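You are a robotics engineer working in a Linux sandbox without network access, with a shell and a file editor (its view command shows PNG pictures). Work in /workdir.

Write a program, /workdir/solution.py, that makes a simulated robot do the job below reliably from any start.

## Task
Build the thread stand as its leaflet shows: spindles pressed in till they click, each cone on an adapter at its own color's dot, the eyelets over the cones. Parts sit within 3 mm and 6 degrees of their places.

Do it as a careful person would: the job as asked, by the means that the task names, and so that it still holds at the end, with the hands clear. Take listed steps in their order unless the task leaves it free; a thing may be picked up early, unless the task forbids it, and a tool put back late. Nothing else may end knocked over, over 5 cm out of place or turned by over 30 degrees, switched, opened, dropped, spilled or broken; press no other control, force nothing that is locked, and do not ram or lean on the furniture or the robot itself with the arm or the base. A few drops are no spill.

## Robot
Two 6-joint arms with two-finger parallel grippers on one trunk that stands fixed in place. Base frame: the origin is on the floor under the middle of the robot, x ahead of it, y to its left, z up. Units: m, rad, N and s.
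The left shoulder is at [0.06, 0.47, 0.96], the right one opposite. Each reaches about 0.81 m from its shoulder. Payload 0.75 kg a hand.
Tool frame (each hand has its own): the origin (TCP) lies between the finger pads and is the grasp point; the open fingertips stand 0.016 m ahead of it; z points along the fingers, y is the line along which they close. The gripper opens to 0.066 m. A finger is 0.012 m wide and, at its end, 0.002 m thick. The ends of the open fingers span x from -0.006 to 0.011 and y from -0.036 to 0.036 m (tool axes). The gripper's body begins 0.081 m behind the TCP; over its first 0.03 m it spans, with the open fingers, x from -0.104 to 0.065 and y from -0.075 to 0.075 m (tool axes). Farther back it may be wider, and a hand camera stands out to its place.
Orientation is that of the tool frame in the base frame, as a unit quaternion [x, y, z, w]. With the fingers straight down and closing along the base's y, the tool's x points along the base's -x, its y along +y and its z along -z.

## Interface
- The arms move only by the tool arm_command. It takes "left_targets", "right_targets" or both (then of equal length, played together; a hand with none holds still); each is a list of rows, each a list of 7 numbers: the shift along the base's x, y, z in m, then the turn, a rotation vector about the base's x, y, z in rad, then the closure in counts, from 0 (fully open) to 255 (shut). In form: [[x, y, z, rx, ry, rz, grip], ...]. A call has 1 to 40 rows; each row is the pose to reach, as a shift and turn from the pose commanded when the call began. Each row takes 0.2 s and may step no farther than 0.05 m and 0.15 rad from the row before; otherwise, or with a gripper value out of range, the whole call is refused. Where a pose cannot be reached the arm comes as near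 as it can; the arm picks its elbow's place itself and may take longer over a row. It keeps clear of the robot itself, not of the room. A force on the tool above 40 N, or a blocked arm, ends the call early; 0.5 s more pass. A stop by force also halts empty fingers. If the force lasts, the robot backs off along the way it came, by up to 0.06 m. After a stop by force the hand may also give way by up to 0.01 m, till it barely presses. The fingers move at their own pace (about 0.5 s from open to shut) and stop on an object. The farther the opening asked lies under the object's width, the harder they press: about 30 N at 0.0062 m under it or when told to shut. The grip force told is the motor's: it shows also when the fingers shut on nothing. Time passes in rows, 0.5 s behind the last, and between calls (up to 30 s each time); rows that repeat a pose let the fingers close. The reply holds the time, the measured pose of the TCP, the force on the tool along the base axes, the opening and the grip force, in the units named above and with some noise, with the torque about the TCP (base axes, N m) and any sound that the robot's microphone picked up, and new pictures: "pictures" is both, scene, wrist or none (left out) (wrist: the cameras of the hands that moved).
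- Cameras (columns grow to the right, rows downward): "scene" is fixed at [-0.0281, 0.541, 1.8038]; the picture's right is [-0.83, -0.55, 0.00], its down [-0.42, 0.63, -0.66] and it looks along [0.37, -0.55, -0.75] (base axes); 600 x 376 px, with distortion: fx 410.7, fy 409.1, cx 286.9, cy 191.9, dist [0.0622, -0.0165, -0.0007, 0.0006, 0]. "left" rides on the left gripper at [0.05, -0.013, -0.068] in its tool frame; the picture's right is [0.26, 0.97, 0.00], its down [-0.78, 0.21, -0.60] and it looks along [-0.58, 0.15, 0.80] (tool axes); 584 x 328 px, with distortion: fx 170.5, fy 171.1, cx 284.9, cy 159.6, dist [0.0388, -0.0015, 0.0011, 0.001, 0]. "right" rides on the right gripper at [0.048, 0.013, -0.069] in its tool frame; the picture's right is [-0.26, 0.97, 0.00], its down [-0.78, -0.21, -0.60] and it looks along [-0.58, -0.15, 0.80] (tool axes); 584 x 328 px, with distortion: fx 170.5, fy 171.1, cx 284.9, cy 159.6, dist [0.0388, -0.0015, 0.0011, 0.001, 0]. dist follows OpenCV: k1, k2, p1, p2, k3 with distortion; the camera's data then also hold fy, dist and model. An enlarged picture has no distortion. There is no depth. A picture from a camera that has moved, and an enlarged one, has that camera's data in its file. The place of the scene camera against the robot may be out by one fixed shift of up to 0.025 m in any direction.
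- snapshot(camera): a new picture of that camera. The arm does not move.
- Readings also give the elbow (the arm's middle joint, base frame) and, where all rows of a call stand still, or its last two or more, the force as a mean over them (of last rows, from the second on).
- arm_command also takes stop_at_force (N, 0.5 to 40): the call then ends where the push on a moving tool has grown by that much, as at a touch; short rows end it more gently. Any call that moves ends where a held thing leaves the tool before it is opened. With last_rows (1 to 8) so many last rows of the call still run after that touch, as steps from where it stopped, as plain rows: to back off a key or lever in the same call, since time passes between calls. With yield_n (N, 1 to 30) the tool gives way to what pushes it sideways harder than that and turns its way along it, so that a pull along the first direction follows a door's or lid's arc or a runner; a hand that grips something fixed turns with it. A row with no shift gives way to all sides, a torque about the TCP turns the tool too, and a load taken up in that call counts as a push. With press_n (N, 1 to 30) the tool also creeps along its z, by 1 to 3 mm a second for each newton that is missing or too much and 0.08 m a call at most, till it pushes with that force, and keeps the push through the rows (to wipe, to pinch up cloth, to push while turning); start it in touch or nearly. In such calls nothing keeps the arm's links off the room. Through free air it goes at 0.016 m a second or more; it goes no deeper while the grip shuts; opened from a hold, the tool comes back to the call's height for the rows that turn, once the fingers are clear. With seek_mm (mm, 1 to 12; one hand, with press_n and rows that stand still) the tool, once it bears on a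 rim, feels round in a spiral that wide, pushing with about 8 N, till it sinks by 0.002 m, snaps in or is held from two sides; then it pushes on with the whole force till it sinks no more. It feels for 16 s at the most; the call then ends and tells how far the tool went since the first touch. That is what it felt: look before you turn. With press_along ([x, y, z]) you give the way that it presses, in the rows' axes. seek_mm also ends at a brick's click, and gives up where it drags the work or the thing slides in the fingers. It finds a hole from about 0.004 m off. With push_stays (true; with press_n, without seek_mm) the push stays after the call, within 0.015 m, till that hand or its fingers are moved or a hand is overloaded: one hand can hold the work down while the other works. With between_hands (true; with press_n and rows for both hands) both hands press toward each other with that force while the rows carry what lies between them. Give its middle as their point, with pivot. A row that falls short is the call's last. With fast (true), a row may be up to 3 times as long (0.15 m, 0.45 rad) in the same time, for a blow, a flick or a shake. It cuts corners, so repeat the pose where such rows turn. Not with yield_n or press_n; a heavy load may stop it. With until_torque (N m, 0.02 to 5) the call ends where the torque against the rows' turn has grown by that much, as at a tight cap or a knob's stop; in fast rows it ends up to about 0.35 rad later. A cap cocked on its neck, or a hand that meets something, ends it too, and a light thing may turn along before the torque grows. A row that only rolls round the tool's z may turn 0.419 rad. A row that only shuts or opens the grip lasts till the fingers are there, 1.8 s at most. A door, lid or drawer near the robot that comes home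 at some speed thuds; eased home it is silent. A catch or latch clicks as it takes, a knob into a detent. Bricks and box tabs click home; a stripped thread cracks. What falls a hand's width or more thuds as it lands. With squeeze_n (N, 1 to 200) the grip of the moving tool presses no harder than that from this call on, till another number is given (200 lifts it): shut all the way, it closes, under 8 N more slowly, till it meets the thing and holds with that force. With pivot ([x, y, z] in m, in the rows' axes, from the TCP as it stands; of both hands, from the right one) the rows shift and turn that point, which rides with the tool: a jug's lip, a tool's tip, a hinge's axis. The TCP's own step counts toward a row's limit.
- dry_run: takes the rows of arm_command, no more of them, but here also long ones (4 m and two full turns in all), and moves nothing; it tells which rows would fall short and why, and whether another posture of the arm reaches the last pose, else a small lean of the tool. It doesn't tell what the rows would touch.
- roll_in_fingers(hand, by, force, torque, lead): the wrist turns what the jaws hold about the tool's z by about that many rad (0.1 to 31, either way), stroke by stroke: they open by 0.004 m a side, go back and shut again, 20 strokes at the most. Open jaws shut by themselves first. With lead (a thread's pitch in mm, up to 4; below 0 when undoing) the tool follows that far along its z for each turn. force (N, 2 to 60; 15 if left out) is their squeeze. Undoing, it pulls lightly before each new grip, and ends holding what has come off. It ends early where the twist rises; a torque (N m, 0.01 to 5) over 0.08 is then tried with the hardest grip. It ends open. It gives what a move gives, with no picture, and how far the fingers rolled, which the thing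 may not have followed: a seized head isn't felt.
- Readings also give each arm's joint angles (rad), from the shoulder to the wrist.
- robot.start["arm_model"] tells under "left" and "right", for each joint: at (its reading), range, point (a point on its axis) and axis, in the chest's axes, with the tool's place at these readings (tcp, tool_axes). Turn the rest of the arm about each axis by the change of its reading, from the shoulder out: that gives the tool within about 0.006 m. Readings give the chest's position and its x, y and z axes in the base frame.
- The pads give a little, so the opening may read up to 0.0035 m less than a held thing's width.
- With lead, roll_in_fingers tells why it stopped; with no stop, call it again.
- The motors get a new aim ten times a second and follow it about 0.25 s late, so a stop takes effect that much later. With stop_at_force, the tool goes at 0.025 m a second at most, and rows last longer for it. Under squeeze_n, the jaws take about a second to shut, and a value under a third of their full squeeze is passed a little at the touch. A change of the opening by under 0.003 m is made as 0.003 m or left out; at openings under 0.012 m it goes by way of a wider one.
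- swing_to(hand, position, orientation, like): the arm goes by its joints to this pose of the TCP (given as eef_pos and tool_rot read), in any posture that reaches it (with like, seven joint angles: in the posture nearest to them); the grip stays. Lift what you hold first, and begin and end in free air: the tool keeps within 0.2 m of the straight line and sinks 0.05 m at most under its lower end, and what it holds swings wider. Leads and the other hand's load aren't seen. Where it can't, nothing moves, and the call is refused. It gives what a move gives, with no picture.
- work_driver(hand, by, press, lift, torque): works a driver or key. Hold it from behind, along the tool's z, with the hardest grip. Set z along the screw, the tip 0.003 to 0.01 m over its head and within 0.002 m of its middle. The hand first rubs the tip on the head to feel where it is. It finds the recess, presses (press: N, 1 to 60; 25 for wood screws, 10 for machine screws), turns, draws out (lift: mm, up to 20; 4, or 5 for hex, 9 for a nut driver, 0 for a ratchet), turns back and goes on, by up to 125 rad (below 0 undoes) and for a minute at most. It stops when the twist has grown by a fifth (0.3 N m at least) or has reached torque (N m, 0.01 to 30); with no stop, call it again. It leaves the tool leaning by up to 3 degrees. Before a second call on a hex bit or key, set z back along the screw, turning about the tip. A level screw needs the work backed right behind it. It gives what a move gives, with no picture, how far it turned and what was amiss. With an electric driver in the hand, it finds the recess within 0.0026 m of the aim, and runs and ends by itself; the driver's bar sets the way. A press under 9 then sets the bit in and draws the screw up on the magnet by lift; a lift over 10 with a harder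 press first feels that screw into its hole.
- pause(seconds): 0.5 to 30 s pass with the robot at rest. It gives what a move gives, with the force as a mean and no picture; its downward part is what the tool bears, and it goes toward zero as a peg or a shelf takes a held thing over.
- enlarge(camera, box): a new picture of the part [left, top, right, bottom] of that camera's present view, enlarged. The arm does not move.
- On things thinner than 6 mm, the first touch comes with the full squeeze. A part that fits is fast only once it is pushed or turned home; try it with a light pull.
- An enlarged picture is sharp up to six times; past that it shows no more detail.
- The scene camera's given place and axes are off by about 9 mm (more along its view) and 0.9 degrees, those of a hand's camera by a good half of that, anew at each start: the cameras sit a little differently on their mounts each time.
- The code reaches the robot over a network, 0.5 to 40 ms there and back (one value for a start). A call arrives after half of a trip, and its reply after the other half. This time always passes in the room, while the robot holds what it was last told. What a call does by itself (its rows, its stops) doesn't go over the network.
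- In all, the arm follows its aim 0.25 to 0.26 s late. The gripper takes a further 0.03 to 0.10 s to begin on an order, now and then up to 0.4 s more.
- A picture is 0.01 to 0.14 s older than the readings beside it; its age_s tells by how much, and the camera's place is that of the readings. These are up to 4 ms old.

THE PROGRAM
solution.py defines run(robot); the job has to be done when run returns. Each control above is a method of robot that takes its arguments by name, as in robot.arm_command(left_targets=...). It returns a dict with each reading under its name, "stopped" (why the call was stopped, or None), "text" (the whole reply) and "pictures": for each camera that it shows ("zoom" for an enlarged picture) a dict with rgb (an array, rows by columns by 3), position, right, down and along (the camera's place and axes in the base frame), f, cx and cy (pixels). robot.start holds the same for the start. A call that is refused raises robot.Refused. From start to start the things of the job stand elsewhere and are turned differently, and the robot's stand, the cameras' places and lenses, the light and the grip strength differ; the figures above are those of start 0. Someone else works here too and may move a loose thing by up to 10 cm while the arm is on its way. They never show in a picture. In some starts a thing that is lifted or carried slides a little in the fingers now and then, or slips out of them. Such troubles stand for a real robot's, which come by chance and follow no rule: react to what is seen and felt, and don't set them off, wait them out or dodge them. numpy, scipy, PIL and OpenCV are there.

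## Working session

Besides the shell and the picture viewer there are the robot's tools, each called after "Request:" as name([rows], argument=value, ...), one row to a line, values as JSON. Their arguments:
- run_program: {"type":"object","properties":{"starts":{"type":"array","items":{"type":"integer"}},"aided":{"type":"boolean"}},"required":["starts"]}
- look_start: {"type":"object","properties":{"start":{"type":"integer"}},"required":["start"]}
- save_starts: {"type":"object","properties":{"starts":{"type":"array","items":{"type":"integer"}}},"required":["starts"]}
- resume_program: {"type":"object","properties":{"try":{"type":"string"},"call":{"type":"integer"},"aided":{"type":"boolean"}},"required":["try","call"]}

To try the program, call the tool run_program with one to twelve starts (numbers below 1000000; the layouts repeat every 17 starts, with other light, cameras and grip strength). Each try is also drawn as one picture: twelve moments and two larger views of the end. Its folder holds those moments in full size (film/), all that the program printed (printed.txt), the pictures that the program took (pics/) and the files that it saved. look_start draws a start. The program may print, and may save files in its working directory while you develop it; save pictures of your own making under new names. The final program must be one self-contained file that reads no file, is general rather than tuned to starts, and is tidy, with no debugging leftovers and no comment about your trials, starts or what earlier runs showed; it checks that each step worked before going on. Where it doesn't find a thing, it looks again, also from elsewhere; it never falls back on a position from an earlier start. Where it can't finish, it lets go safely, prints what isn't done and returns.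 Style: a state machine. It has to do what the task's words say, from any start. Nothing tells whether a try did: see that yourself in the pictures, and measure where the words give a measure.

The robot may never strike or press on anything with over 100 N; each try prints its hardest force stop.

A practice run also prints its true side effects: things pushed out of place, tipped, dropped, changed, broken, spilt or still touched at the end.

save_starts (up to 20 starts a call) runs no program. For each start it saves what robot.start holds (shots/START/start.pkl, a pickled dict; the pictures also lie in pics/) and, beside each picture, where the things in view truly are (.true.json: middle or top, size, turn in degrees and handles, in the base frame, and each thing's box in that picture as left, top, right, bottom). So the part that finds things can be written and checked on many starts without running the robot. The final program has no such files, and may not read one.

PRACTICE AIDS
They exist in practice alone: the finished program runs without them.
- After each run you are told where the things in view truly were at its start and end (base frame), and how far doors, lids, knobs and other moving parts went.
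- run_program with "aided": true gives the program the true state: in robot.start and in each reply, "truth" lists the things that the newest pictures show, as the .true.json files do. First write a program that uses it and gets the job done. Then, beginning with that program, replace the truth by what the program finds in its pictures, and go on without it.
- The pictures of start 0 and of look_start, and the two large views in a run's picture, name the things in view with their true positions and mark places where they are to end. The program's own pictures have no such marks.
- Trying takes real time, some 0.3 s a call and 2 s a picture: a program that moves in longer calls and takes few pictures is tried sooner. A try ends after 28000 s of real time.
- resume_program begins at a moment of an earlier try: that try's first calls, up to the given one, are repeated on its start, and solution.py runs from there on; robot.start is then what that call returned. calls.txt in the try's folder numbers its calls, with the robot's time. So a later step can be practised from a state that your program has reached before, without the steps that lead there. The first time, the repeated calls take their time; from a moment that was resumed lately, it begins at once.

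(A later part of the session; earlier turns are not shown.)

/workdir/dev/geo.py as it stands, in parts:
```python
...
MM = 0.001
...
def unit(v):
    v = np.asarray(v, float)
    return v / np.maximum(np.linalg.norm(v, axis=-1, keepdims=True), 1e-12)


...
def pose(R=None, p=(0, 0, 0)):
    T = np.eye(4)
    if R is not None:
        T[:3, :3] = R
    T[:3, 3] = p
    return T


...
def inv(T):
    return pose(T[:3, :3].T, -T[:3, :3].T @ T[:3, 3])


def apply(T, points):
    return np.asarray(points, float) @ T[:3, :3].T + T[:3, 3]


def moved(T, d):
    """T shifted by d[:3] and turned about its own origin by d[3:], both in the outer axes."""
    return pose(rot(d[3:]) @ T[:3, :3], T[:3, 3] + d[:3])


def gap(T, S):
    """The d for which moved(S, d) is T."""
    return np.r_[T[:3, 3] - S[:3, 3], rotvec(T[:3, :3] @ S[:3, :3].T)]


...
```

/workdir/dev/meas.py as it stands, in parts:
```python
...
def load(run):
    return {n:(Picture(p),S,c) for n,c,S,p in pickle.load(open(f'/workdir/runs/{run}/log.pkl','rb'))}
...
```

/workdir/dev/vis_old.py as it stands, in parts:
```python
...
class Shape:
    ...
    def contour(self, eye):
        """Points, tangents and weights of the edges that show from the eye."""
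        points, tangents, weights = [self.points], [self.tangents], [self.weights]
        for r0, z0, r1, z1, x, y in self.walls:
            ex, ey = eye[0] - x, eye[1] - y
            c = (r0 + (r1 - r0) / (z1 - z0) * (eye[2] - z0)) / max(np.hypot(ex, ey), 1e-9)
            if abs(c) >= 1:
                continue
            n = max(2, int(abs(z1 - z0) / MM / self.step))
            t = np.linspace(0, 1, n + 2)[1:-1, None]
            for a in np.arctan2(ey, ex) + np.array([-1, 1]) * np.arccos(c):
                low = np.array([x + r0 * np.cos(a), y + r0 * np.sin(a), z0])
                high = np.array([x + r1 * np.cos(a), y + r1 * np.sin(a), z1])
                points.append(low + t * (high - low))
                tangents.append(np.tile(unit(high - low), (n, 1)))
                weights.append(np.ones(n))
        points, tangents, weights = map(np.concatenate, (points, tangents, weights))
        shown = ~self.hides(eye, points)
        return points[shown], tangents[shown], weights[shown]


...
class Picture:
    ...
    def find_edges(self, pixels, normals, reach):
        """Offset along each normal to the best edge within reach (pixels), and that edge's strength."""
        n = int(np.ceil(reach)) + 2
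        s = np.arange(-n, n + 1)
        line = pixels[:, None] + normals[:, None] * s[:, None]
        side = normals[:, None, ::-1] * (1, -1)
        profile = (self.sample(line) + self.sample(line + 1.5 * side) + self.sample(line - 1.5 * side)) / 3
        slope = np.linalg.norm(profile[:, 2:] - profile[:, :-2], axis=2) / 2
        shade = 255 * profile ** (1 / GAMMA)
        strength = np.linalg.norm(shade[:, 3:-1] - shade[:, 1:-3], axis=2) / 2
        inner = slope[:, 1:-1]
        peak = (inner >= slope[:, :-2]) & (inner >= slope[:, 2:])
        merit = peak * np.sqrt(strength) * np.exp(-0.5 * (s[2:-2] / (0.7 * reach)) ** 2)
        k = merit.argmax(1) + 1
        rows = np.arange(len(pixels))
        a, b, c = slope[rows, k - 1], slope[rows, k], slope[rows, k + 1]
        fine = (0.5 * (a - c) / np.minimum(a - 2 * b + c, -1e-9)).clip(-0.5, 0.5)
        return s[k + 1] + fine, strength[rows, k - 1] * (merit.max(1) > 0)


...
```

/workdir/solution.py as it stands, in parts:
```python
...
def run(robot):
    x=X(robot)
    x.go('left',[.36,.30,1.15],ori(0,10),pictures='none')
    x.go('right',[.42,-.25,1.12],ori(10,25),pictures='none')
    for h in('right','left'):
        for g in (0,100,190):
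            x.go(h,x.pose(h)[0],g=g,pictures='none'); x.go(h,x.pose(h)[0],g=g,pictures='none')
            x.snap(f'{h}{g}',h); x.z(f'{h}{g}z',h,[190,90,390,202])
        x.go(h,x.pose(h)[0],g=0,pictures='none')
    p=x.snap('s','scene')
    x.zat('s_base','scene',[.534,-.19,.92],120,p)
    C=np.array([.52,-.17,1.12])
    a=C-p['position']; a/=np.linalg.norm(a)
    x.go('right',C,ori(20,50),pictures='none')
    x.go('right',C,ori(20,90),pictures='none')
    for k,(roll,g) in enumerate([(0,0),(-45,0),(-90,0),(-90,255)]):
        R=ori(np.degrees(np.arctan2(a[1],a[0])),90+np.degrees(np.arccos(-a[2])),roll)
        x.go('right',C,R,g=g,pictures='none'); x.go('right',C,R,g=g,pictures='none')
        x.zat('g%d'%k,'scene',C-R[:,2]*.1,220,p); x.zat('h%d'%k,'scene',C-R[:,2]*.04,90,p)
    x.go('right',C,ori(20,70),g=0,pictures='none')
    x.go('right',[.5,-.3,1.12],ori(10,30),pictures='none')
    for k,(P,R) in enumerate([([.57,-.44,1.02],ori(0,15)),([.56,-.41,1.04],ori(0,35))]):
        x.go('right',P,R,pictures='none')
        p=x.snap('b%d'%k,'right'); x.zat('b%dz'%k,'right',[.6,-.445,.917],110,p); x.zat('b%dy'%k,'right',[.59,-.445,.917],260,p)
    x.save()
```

View /workdir/v/a.png

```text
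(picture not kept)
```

```bash
cd /workdir
cd dev; cp vis.py vis_old.py; sed -i 's/from vis import/from vis_old import/' meas.py
cat > shapes.py <<'E'
from geo import *
from functools import cached_property, lru_cache
from scipy.spatial import ConvexHull

# ---------------------------------------------------------------- shapes


class Shape:
    """A rigid thing as convex solids, sharp edges and round walls. Built in mm, kept in m."""

    def __init__(self, step=1.5, grain=5.0):
        self.step, self.grain = step, grain
        self.solids, self.corners, self.walls = [], [], []
        self.points, self.tangents, self.weights = np.zeros((0, 3)), np.zeros((0, 3)), np.zeros(0)

    def solid(self, corners):
        corners = np.asarray(corners, float) * MM
        self.solids.append(np.unique(ConvexHull(corners).equations.round(7), axis=0))
        self.corners.append(corners)
        return self

    def frustum(self, r0, z0, r1, z1, at=(0, 0), wall=True):
        a = np.linspace(0, 2 * np.pi, 20, endpoint=False)
        ring = np.c_[np.cos(a), np.sin(a)]
        self.solid(np.r_[np.c_[ring * r0 + at, z0 + 0 * a], np.c_[ring * r1 + at, z1 + 0 * a]])
        if wall:
            self.walls.append(np.r_[r0, z0, r1, z1, at] * MM)
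        return self

    def box(self, lx, ly, z0, z1, at=(0, 0), corner=0.0):
        x, y, k = lx / 2, ly / 2, corner * 0.6
        return self.solid([(at[0] + sx * (x - dx), at[1] + sy * (y - dy), z) for sx in (-1, 1) for sy in (-1, 1)
                           for dx, dy in {(k, 0), (0, k)} for z in (z0, z1)])

    def edge(self, points, tangents, weight):
        self.points = np.r_[self.points, points * MM]
        self.tangents = np.r_[self.tangents, unit(tangents)]
        self.weights = np.r_[self.weights, np.full(len(points), weight)]
        return self

    def line(self, a, b, weight=1.0, count=None):
        a, b = np.asarray(a, float), np.asarray(b, float)
        n = count or max(2, int(np.linalg.norm(b - a) / self.step))
        t = np.linspace(0, 1, n + 2)[1:-1, None]
        return self.edge(a + t * (b - a), np.tile(b - a, (n, 1)), weight)

    def circle(self, r, z, at=(0, 0), weight=1.0, count=None):
        a = np.linspace(0, 2 * np.pi, count or max(16, int(2 * np.pi * r / self.step)), endpoint=False)
        c, s = np.cos(a), np.sin(a)
        return self.edge(np.c_[at[0] + r * c, at[1] + r * s, z + 0 * a], np.c_[-s, c, 0 * a], weight)

    def outline(self, lx, ly, z, at=(0, 0), corner=0.0, weight=1.0, count=None):
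        x, y = lx / 2, ly / 2
        for s in (-1, 1):
            self.line((at[0] - x + corner, at[1] + s * y, z), (at[0] + x - corner, at[1] + s * y, z), weight, count)
            self.line((at[0] + s * x, at[1] - y + corner, z), (at[0] + s * x, at[1] + y - corner, z), weight, count)
        return self

    def uprights(self, lx, ly, z0, z1, at=(0, 0), weight=1.0):
        for sx in (-1, 1):
            for sy in (-1, 1):
                x, y = at[0] + sx * lx / 2, at[1] + sy * ly / 2
                self.line((x, y, z0), (x, y, z1), weight)
        return self

    @cached_property
    def vertices(self):
        return np.concatenate(self.corners)

    @cached_property
    def ball(self):
        """Middle and radius of a ball round the whole shape."""
        middle = (self.vertices.min(0) + self.vertices.max(0)) / 2
        return middle, np.linalg.norm(self.vertices - middle, axis=1).max()

    @cached_property
    def cloud(self):
        """Points spread over the surface, about one grain apart."""
        points = [self.vertices]
        for corners in self.corners:
            for a, b, c in corners[ConvexHull(corners).simplices]:
                n = int(2 * max(np.linalg.norm(v) for v in (b - a, c - a, c - b)) / (self.grain * MM)) + 1
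                u, v = np.mgrid[:n + 1, :n + 1].reshape(2, -1, 1) / n
                points.append((a + u * (b - a) + v * (c - a))[(u + v)[:, 0] < 1.001])
        points = np.concatenate(points)
        return points[np.unique(np.round(points / (self.grain * MM)), axis=0, return_index=True)[1]]

    def distance(self, points):
        """How far the points lie outside the shape (never overstated); negative inside."""
        return np.min([(points @ planes[:, :3].T + planes[:, 3]).max(-1) for planes in self.solids], axis=0)

    def hides(self, eye, points, slack=-0.15 * MM):
        """Which of the points lie behind one of the solids (grown by slack), seen from the eye."""
        hidden = np.zeros(len(points), bool)
        rays = points - eye
        for planes in self.solids:
            outside = planes[:, :3] @ eye + planes[:, 3] - slack
            rate = rays @ planes[:, :3].T
            t = -outside / np.where(np.abs(rate) < 1e-12, 1e-12, rate)
            hidden |= np.where(rate < 0, t, 0).max(1) < np.where(rate >= 0, t, 1).min(1)
        return hidden

    def contour(self, eye):
        """Points, tangents and weights of the edges that show from the eye."""
        points, tangents, weights = [self.points], [self.tangents], [self.weights]
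        for r0, z0, r1, z1, x, y in self.walls:
            ex, ey = eye[0] - x, eye[1] - y
            c = (r0 + (r1 - r0) / (z1 - z0) * (eye[2] - z0)) / max(np.hypot(ex, ey), 1e-9)
            if abs(c) >= 1:
                continue
            n = max(2, int(abs(z1 - z0) / MM / self.step))
            t = np.linspace(0, 1, n + 2)[1:-1, None]
            for a in np.arctan2(ey, ex) + np.array([-1, 1]) * np.arccos(c):
                low = np.array([x + r0 * np.cos(a), y + r0 * np.sin(a), z0])
                high = np.array([x + r1 * np.cos(a), y + r1 * np.sin(a), z1])
                points.append(low + t * (high - low))
                tangents.append(np.tile(unit(high - low), (n, 1)))
                weights.append(np.ones(n))
        points, tangents, weights = map(np.concatenate, (points, tangents, weights))
        shown = ~self.hides(eye, points)
        return points[shown], tangents[shown], weights[shown]


TABLE = 0.909
PLATE_TOP = 0.018
HOLES = [np.array([-0.0139, y, PLATE_TOP]) for y in (0.099, 0.033, -0.033, -0.099)]
DOTS = [np.array([-0.0427, hole[1], 0.0185]) for hole in HOLES]
SOCKET_MOUTH = np.array([0.0342, 0.0, 0.038])
RACK_TOP = 0.028
RACK_HOLES = [np.array([0.0, y, RACK_TOP]) for y in (0.111, 0.053, -0.005, -0.063)]
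RACK_SLOT = np.array([0.0, -0.118, 0.006])
PEG, FLANGE, SPINDLE_TOP = 0.011, 0.004, 0.064
ADAPTER_TOP, CONE_TOP = 0.026, 0.082
MAST_SHOULDER, MAST_TOP = 0.140, 0.158
FINGERTIP = np.array([0.0035, 0.0, 0.016])
OPEN = 0.066


def base_shape():
    s = Shape(5.0, 8.0).box(100, 264, 4, 18, corner=8).box(21.5, 38, 18, 38, (34.2, 0), 3)
    s.outline(100, 264, 18, corner=9).outline(100, 264, 4, corner=9, weight=0.4)
    for hole, dot in zip(HOLES, DOTS):
        s.circle(4.2, 18, hole[:2] / MM, count=20).circle(4.95, 18.5, dot[:2] / MM, count=20)
    return s.outline(21.5, 38, 38, (34.2, 0), 3, 0.6, 8).outline(8.8, 24.9, 38, (34.2, 0), count=8)


def rack_shape():
    s = Shape(5.0, 5.0).box(48, 290, 0, 28, corner=4)
    s.outline(48, 290, 28, corner=5).outline(48, 290, 0, corner=5, weight=0.4)
    for hole in RACK_HOLES:
        s.circle(4.6, 28, hole[:2] / MM, count=20)
    return s


def spindle_shape():
    s = Shape(1.5, 3.0).frustum(4, -10, 4, 0).frustum(3, -11, 4, -10, wall=False).frustum(18, 0, 18, 4)
    s.frustum(5.5, 4, 5.5, 61).frustum(5.5, 61, 3.6, 64)
    return s.circle(3, -11, weight=0.4).circle(18, 0).circle(18, 4).circle(3.6, 64, weight=0.6)


def adapter_shape():
    s = Shape(1.5, 3.0).frustum(12.6, 0, 10.4, 26).circle(12.6, 0).circle(10.4, 26)
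    return s.circle(5.9, 26).circle(5.9, 0)


def cone_shape():
    s = Shape(2.5, 4.0).frustum(23, 0, 23, 3).frustum(22, 3, 16.1, 70).frustum(16.1, 70, 15, 72, wall=False)
    s.frustum(10.5, 72, 9.6, 82).circle(23, 0).circle(16.1, 70, weight=0.4)
    return s.circle(10.5, 72, weight=0.6).circle(9.6, 82).circle(6.35, 82).circle(13.3, 0)


def mast_shape():
    s = Shape(3.0, 4.0).box(8, 24, 0, 140).box(8, 14, 140, 156.5).box(5, 11, 156.5, 158)
    s.uprights(8, 24, 2, 140).outline(8, 24, 140, count=6).uprights(8, 14, 140, 156.5)
    return s.outline(5, 11, 158, weight=0.6, count=4).outline(5, 21, 0, count=6)


def bar_shape():
    s = Shape(3.0, 4.0).box(20, 32, 0, 16, corner=2).box(10, 208, 0, 6)
    for z in (0, 16):
        s.outline(19.8, 31.8, z, corner=2, count=8).outline(8.6, 14.8, z, count=6)
    s.outline(9.9, 208, 6.3).outline(9.9, 208, 0.2, weight=0.5)
    for hole in HOLES:
        at = (-48.1, hole[1] / MM)
        s.frustum(6, 2, 6, 4.3, at, wall=False).box(38, 2.6, 2, 4.3, (-24, at[1]))
        s.circle(6, 4.3, at).circle(2.9, 4.3, at, count=10)
        for d in (-1.35, 1.35):
            s.line((-41, at[1] + d, 3.3), (-8, at[1] + d, 3.3), 0.6)
    return s


@lru_cache(maxsize=None)
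def finger_shape(tenths):
    """Both fingers in the tool's frame, with the tips so many tenths of a mm apart."""
    s = Shape(1.5, 4.0)
    for side in (-1, 1):
        def corner(near, outer, back):
            return (3.5 + (5 + 0.2 * back if near else -5 - 0.355 * back),
                    side * (tenths / 20 + (1.8 + 0.45 * back if outer else 0.1 * back)), 16 - back)
        root = [(x, side * (tenths / 20 + y), z) for x, z in ((-27, -56), (26, -56), (-17, -81), (17, -81))
                for y in (7, 29)]
        s.solid([corner(near, outer, back) for near in (0, 1) for outer in (0, 1) for back in (0, 52)])
        s.solid([corner(near, outer, 52) for near in (0, 1) for outer in (0, 1)] + root)
        for near, outer, weight in ((0, 0, 1), (0, 1, 1), (1, 1, 1), (1, 0, 0.5)):
            s.line(corner(near, outer, 0), corner(near, outer, 30), weight)
        s.line(corner(0, 0, 0), corner(1, 0, 0), 2.0, 8)
    return s


def fingers(width):
    return finger_shape(int(round(width / MM * 10)))


def palm_shape(side):
    """The rest of the hand: rail, hand camera, motor, the large camera on its stalk, and the wrist."""
    s = Shape(grain=8.0).box(44, 154, -113, -81).box(50, 24, -94, -68, (43, 13 if side == "right" else -13))
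    s.box(70, 40, -150, -108, (-12, 0)).box(40, 20, -140, -118, (-58, 0)).box(60, 60, -225, -150)
    return s.solid([(x, y, z) for x, z in ((-104, -97), (-118, -122), (-78, -143), (-62, -118)) for y in (-27, 27)])


BASE, RACK, SPINDLE, ADAPTER = base_shape(), rack_shape(), spindle_shape(), adapter_shape()
CONE, MAST, BAR = cone_shape(), mast_shape(), bar_shape()
PALM = {side: palm_shape(side) for side in ("left", "right")}
E
cat > vis.py <<'E'
from shapes import *
from collections import namedtuple

# ---------------------------------------------------------------- pictures

GAMMA = 2.2
BINS = 8


class Picture:
    """One picture with its lens; `pose` is where its camera is taken to be."""

    def __init__(self, data):
        self.rgb = np.ascontiguousarray(data["rgb"])
        self.height, self.width = self.rgb.shape[:2]
        self.f = np.array([data["f"], data.get("fy", data["f"])], float)
        self.centre = np.array([data["cx"], data["cy"]], float) - 0.5
        self.dist = np.asarray(data.get("dist", np.zeros(5)), float)
        u, _, vt = np.linalg.svd(np.c_[data["right"], data["down"], data["along"]])
        self.pose = pose(u @ vt, data["position"])
        self.edge_maps = {}

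    @property
    def eye(self):
        return self.pose[:3, 3]

    @cached_property
    def light(self):
        """The picture in linear light, where a blurred edge keeps its true place."""
        return cv2.GaussianBlur((self.rgb.astype(np.float32) / 255) ** GAMMA, (0, 0), 0.8)

    def project(self, points):
        local = apply(inv(self.pose), points)
        xy = (local[..., :2] / np.maximum(local[..., 2:], 1e-4)).clip(-3, 3)
        if self.dist.any():
            k1, k2, p1, p2, _ = self.dist
            x, y = xy[..., 0], xy[..., 1]
            r2 = x * x + y * y
            k = 1 + k1 * r2 + k2 * np.minimum(r2, 4) ** 2
            xy = np.stack([x * k + 2 * p1 * x * y + p2 * (r2 + 2 * x * x),
                           y * k + p1 * (r2 + 2 * y * y) + 2 * p2 * x * y], -1)
        return xy * self.f + self.centre

    def rays(self, pixels):
        bent = (np.asarray(pixels, float).reshape(-1, 2) - self.centre) / self.f
        xy = cv2.undistortPoints(bent[:, None], np.eye(3), self.dist)[:, 0]
        return unit(np.c_[xy, np.ones(len(xy))] @ self.pose[:3, :3].T)

    def on_level(self, pixels, z):
        rays = self.rays(pixels)
        return self.eye + rays * ((z - self.eye[2]) / np.minimum(rays[:, 2], -1e-3))[:, None]

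    def inside(self, pixels, margin=0):
        return ((pixels >= margin) & (pixels <= (self.width - 1 - margin, self.height - 1 - margin))).all(-1)

    def find_edges(self, pixels, normals, reach):
        """Offset along each normal to the best edge within reach (pixels), and that edge's strength."""
        n = int(np.ceil(reach)) + 2
        s = np.arange(-n, n + 1)
        line = pixels[:, None] + normals[:, None] * s[:, None]
        side = normals[:, None, ::-1] * (1.5, -1.5)
        profile = sum(sample(self.light, line + k * side) for k in (-1, 0, 1)) / 3
        slope = np.linalg.norm(profile[:, 2:] - profile[:, :-2], axis=2)
        shade = 255 * profile ** (1 / GAMMA)
        strength = np.linalg.norm(shade[:, 3:-1] - shade[:, 1:-3], axis=2) / 2
        peak = (slope[:, 1:-1] >= slope[:, :-2]) & (slope[:, 1:-1] >= slope[:, 2:])
        merit = peak * np.sqrt(strength) * np.exp(-0.5 * (s[2:-2] / (0.6 * reach)) ** 2)
        k, rows = merit.argmax(1), np.arange(len(pixels))
        a, b, c = slope[rows, k], slope[rows, k + 1], slope[rows, k + 2]
        fine = (0.5 * (a - c) / np.minimum(a - 2 * b + c, -1e-9)).clip(-0.5, 0.5)
        return s[k + 2] + fine, strength[rows, k] * (merit.max(1) > 0)

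    def edge_map(self, scale):
        """For each edge direction, how clearly such an edge lies within about `scale` pixels."""
        if scale not in self.edge_maps:
            small = cv2.resize(self.rgb.astype(np.float32), (self.width // scale, self.height // scale),
                               interpolation=cv2.INTER_AREA)
            small = cv2.GaussianBlur(small, (0, 0), 1.0 if scale == 1 else 0.6)
            gx, gy = cv2.Sobel(small, cv2.CV_32F, 1, 0) / 8, cv2.Sobel(small, cv2.CV_32F, 0, 1) / 8
            xx, yy, xy = (gx * gx).sum(2), (gy * gy).sum(2), (gx * gy).sum(2)
            turn, power = 0.5 * np.arctan2(2 * xy, xx - yy), xx + yy
            clear = power / (power + 40 * scale ** 0.5)
            maps = np.array([cv2.GaussianBlur(clear * np.cos(turn - k * np.pi / BINS) ** 6, (0, 0), 0.8)
                             for k in range(BINS)], np.float32)
            self.edge_maps[scale] = np.pad(maps - 0.7 * maps.mean(0), ((0, 0), (1, 1), (1, 1)))
        return self.edge_maps[scale]

    def edge_score(self, pixels, bins, scale):
        maps = self.edge_map(scale)
        ratio = np.array([maps.shape[2] - 2, maps.shape[1] - 2]) / (self.width, self.height)
        cell = ((pixels + 0.5) * ratio + 1).clip(0, (maps.shape[2] - 1, maps.shape[1] - 1)).astype(int)
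        return maps[bins, cell[..., 1], cell[..., 0]]


def sample(image, pixels):
    """The image's values at the pixels (any array that ends in column and row)."""
    pixels = np.asarray(pixels, np.float32)
    grid = pixels.reshape(-1, pixels.shape[-2], 2)
    out = cv2.remap(image, grid, None, cv2.INTER_LINEAR, borderMode=cv2.BORDER_REPLICATE)
    return out.reshape(pixels.shape[:-1] + image.shape[2:])


def hidden_by(blockers, eye, points, slack=0.7 * MM):
    """Which points are hidden from the eye by any of the (shape, pose) pairs."""
    hidden = np.zeros(len(points), bool)
    rays = points - eye
    for shape, T in blockers:
        middle, radius = shape.ball
        to = apply(T, middle) - eye
        t = (rays @ to / (rays * rays).sum(1)).clip(0, 1)
        near = ~hidden & (np.linalg.norm(rays * t[:, None] - to, axis=1) < radius + slack)
        if near.any():
            back = inv(T)
            ahead = points[near] - unit(rays[near]) * 4 * slack
            hidden[near] = shape.hides(apply(back, eye), apply(back, ahead), slack)
    return hidden


# ---------------------------------------------------------------- fitting shapes to pictures

Outline = namedtuple("Outline", "points pixels normals weights")
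Fit = namedtuple("Fit", "pose info support share")


def spread(shifts, turns, axes=np.eye(3), about=(0, 0, 0)):
    """Covariance of a pose from its doubt along and about some axes, turning about an offset point."""
    M = np.zeros((6, 6))
    M[:3, :3] = M[3:, 3:] = axes
    M[:3, 3:] = np.cross(np.asarray(about, float), axes.T).T
    doubt = np.r_[np.broadcast_to(shifts, 3), np.broadcast_to(turns, 3)]
    return M @ np.diag(np.maximum(doubt, 1e-5) ** 2) @ M.T


def outline(picture, shape, T, blockers):
    points, tangents, weights = shape.contour(apply(inv(T), picture.eye))
    points, tangents = apply(T, points), tangents @ T[:3, :3].T
    pixels = picture.project(points)
    shown = picture.inside(pixels, 3)
    shown[shown] = ~hidden_by(blockers, picture.eye, points[shown])
    points, pixels = points[shown], pixels[shown]
    step = picture.project(points + tangents[shown] * shape.step * MM * 0.1) - pixels
    crowding = np.minimum(1, np.linalg.norm(step, axis=1) * 10 / 2.5)
    return Outline(points, pixels, unit(step)[:, ::-1] * (1, -1), weights[shown] * crowding)


def leverage(picture, line, origin):
    """Pixels that each outline point moves along its normal for a shift or turn of the shape."""
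    slope = np.stack([((picture.project(line.points + e * 1e-5) - line.pixels) * line.normals).sum(1) / 1e-5
                      for e in np.eye(3)], 1)
    return np.c_[slope, np.cross(line.points - origin, slope)]


def search(picture, shape, T, cov, blockers, keep=3):
    """The few poses within the doubt `cov` of T that match the picture's edges best."""
    line = outline(picture, shape, T, blockers)
    if len(line.points) < 12:
        return [T]
    J = leverage(picture, line, T[:3, 3])
    blur = np.sqrt(((J @ cov) * J).sum(1).mean())
    if blur < 1.5:
        return [T]
    rng = np.random.default_rng(0)
    some = rng.permutation(len(line.points))[:130]
    arms, weights = line.points[some] - T[:3, 3], line.weights[some] / line.weights[some].sum()
    bins = np.round(np.arctan2(line.normals[some, 1], line.normals[some, 0]) / np.pi * BINS).astype(int) % BINS
    root = np.linalg.cholesky(cov)
    _, gain, modes = np.linalg.svd(J @ root / np.sqrt(len(J)), full_matrices=False)
    size = np.ptp(line.pixels, axis=0).max()
    scale = int(np.clip(2 ** np.round(np.log2(max(1, min(blur / 3, size / 24)))), 1, 8))
    tries = np.r_[np.zeros((1, 6)), rng.normal(size=(int(np.clip(150 * (blur / scale) ** 2, 400, 8000)), 6)) * 1.2]
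    scales = [scale] + [s for s in (8, 4, 2, 1) if s <= scale] + [1]
    for level, scale in enumerate(scales):
        d = tries @ root.T
        points = T[:3, 3] + d[:, None, :3] + arms @ Rotation.from_rotvec(d[:, 3:]).as_matrix().transpose(0, 2, 1)
        score = picture.edge_score(picture.project(points), bins, scale) @ weights - 0.0015 * (tries ** 2).sum(1)
        last = level == len(scales) - 1
        order = tries[np.argsort(-score)[:400]]
        place, best = order @ modes.T * gain, []
        while len(order) and len(best) < (keep if last else 24):
            best.append(order[0])
            apart = np.linalg.norm(place - place[0], axis=1) > (3 if last else 0.7 * scale)
            order, place = order[apart], place[apart]
        if not last:
            jitter = rng.normal(size=(len(best), 40, 6)) * np.minimum(0.6, 0.55 * scale / gain) @ modes
            jitter[:, 0] = 0
            tries = (np.array(best)[:, None] + jitter).reshape(-1, 6)
    return [moved(T, root @ b) for b in best]


def refine(pictures, shape, T, prior, cov, blockers):
    """Pull the shape's outline onto the nearest edges, held back by the prior pose and its doubt."""
    stiff = np.linalg.inv(cov)
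    for reach in (5, 4, 3, 2.5, 2.5):
        parts = []
        for picture in pictures:
            line = outline(picture, shape, T, blockers)
            if len(line.points):
                parts.append((leverage(picture, line, T[:3, 3]), line.weights,
                              *picture.find_edges(line.pixels, line.normals, reach)))
        if not parts:
            return Fit(prior, np.zeros((6, 6)), 0.0, 0.0)
        J, weights, offset, strength = map(np.concatenate, zip(*parts))
        clear, pull, d = ((strength - 1.5) / 4).clip(0, 1), stiff @ gap(prior, T), np.zeros(6)
        for width in (reach / 3, reach / 4.5, reach / 6):
            w = weights * clear / (1 + ((offset - J @ d) / width) ** 2) ** 1.5
            info = J.T @ (J * w[:, None])
            d = np.linalg.solve(info + stiff, J.T @ (w * offset) + pull)
        T = moved(T, d)
    support = (weights * clear * np.exp(-0.5 * ((offset - J @ d) / 0.7) ** 2)).sum()
    return Fit(T, info, support, support / max(weights.sum(), 1.0))


def fit(pictures, shape, T, cov, blockers=()):
    """The shape's pose near T that suits the pictures (all from one place) best, with the evidence for it."""
    stiff = np.linalg.inv(cov)
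    fits = [refine(pictures, shape, start, T, cov, blockers) for start in search(pictures[0], shape, T, cov, blockers)]
    return max(fits, key=lambda f: f.support - 0.5 * gap(f.pose, T) @ stiff @ gap(f.pose, T))
E
cat > dbg.py <<'E'
from vis import *
import pickle
def draw(pic,items,k=1,blockers=(),im=None,col=(255,0,255)):
    if im is None: im=cv2.resize(pic.rgb[...,::-1],None,fx=k,fy=k,interpolation=cv2.INTER_CUBIC)
    for shape,T in items:
        for u in outline(pic,shape,T,blockers).pixels:
            cv2.circle(im,(int(((u[0]+.5)*k-.5)*16),int(((u[1]+.5)*k-.5)*16)),12,col,-1,cv2.LINE_AA,4)
    return im
def sheet(ims,cols=3,out='/workdir/v/a.png',scale=1):
    H=max(i.shape[0] for i in ims);W=max(i.shape[1] for i in ims)
    c=[np.pad(i,((0,H-i.shape[0]),(0,W-i.shape[1]),(0,0))) for i in ims]
    while len(c)%cols:c.append(np.zeros((H,W,3),np.uint8))
    m=np.vstack([np.hstack(c[k:k+cols]) for k in range(0,len(c),cols)])
    if scale!=1:m=cv2.resize(m,None,fx=scale,fy=scale,interpolation=cv2.INTER_AREA)
    cv2.imwrite(out,m)
def label(im,t):
    cv2.putText(im,t,(4,14),0,.45,(0,0,0),3); cv2.putText(im,t,(4,14),0,.45,(0,255,255),1); return im
def mmdeg(d): return np.round(np.asarray(d)*[1e3,1e3,1e3,57.3,57.3,57.3],1)
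E
cat > t1.py <<'E'
from dbg import *
from kin import *
import time
ims=[];offs={'left':[],'right':[]}
for s in range(17):
    S=pickle.load(open(f'../shots/{s}/start.pkl','rb'))
    for h in('left','right'):
        p=Picture(S['pictures'][h]); T=pose(Rotation.from_quat(S[h+'_tool_rot']).as_matrix(),S[h+'_eef_pos'])
        t=time.time(); sh=fingers(S[h+'_grip_width'])
        f=fit([p],sh,T,spread(.004,.007))
        d=gap(inv(T)@f.pose,np.eye(4)); cam=(inv(f.pose)@p.pose)[:3,3]; offs[h].append(cam)
        print(s,h,mmdeg(d),(cam*1000).round(1),round(f.support),round(f.share,2),round(time.time()-t,2))
for h in offs: print(h,np.median(offs[h],0)*1000,np.std(offs[h],0)*1000)
E
python3 t1.py
```

```text
0 left [ 1.5 -2.7 13.6 -0.   0.   0.1] [ 49.7 -11.  -81.9] 105 0.9 0.21
0 right [ 1.7  0.6 -6.1  0.1  0.2 -0.2] [ 44.8  12.2 -64.7] 116 0.87 0.17
1 left [-1.8 -0.5  3.8  0.1  0.1 -0. ] [ 50.1 -13.5 -73.7] 106 0.85 0.19
1 right [-4.5  0.4  6.   0.2  0.  -0.2] [ 51.7  13.4 -76.4] 103 0.85 0.17
2 left [-4.6 -3.6  4.2 -0.1  0.   0.2] [ 51.7  -8.6 -73.9] 112 0.9 0.2
2 right [-4.3 -2.4  1.4  0.1  0.  -0.1] [ 53.5  14.7 -72. ] 103 0.83 0.17
3 left [ 3.9 -2.4 -1.9 -0.   0.1  0. ] [ 43.5 -10.7 -67.6] 123 0.93 0.19
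3 right [-4.1 -1.8  5.   0.1  0.  -0.2] [ 52.9  16.  -75.5] 112 0.92 0.16
4 left [-1.3  1.4  2.2 -0.3 -0.1  0.6] [ 50.1 -14.2 -72. ] 114 0.91 0.19
4 right [ 5.1  1.  -7.7 -0.  -0.1  0.4] [ 41.1  11.6 -63.2] 113 0.84 0.18
5 left [-0.3 -0.7 -0.2 -0.2  0.2  0.3] [ 47.2 -12.7 -69.6] 115 0.89 0.18
5 right [ 8.2  5.  -6.2 -0.2 -0.   0.4] [ 40.7   8.6 -64.8] 113 0.84 0.17
6 left [-3.9  1.5 -1.1 -0.1 -0.   0.1] [ 52.9 -14.7 -68.9] 114 0.9 0.19
6 right [-9.3  0.2  7.8  0.2  0.  -0.2] [ 55.5  12.7 -78.9] 103 0.87 0.17
7 left [ 3.1  6.7 -6.4  0.3  0.1 -0.4] [ 45.9 -19.2 -63. ] 117 0.88 0.2
7 right [-1.8 -0.  -6.2 -0.2 -0.   0.3] [ 48.1  12.2 -64.5] 118 0.89 0.17
8 left [ 7.3 -2.3 -3.9 -0.1  0.1  0.5] [ 41.6 -10.6 -65.7] 121 0.9 0.19
8 right [ 5.6 -0.6 -7.8 -0.   0.  -0. ] [ 40.9  13.2 -62.6] 113 0.84 0.18
9 left [ 0.4  3.6 -2.7  0.1  0.  -0. ] [ 46.9 -17.3 -67. ] 110 0.84 0.19
9 right [-5.1 -2.2  2.3  0.3 -0.  -0.4] [ 52.9  16.  -73.1] 109 0.88 0.17
10 left [ 1.1 -6.8 -1.1  0.1  0.1 -0.1] [ 47.3  -4.8 -68.4] 114 0.86 0.19
10 right [ 4.5  0.9 -5.2  0.1  0.2 -0.3] [ 42.8  11.  -65.1] 105 0.79 0.17
11 left [-8.1  2.2 12.2  0.4  0.  -0.4] [ 55.1 -13.5 -80. ] 105 0.9 0.19
11 right [-2.4 -6.3 -0.2 -0.1  0.1  0.1] [ 49.7  17.8 -70.5] 111 0.87 0.17
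12 left [-3.9  3.9  5.4 -0.3  0.1  0.4] [ 50.7 -16.5 -75.2] 109 0.89 0.19
12 right [ 0.1 -1.4 -0.5 -0.1  0.2  0.1] [ 49.2  14.3 -69.9] 112 0.87 0.17
13 left [-2.8  5.  -2.3 -0.1  0.1  0.1] [ 50.3 -18.5 -67.5] 116 0.9 0.2
13 right [ 0.6 -1.  -1.7  0.1 -0.1 -0.3] [ 47.   14.9 -68.6] 103 0.79 0.17
14 left [ 4.9 -1.7 -7.2  0.1  0.1  0.2] [ 42.5 -10.3 -62.2] 118 0.87 0.2
14 right [-1.8 -0.3  2.2 -0.1  0.1  0. ] [ 50.5  12.3 -72.2] 104 0.82 0.16
15 left [ 3.1  0.  -0.5 -0.2  0.   0.3] [ 43.7 -12.2 -69.5] 113 0.86 0.19
15 right [-8.   1.7  9.2 -0.1  0.1  0. ] [ 56.7  10.5 -79.4] 99 0.85 0.16
16 left [ 9.9  1.4 -7.3 -0.1  0.1 -0.1] [ 38.1 -12.8 -62.1] 122 0.91 0.19
16 right [ 0.2  0.8  0.9  0.1  0.1 -0. ] [ 47.7  10.5 -71.5] 113 0.88 0.16
left [ 47.31271013 -12.76538257 -68.92842593] [4.34937897 3.55167903 5.51854814]
right [ 49.15249509  12.70752265 -70.53158662] [4.95930096 2.30046592 5.27094927]
```

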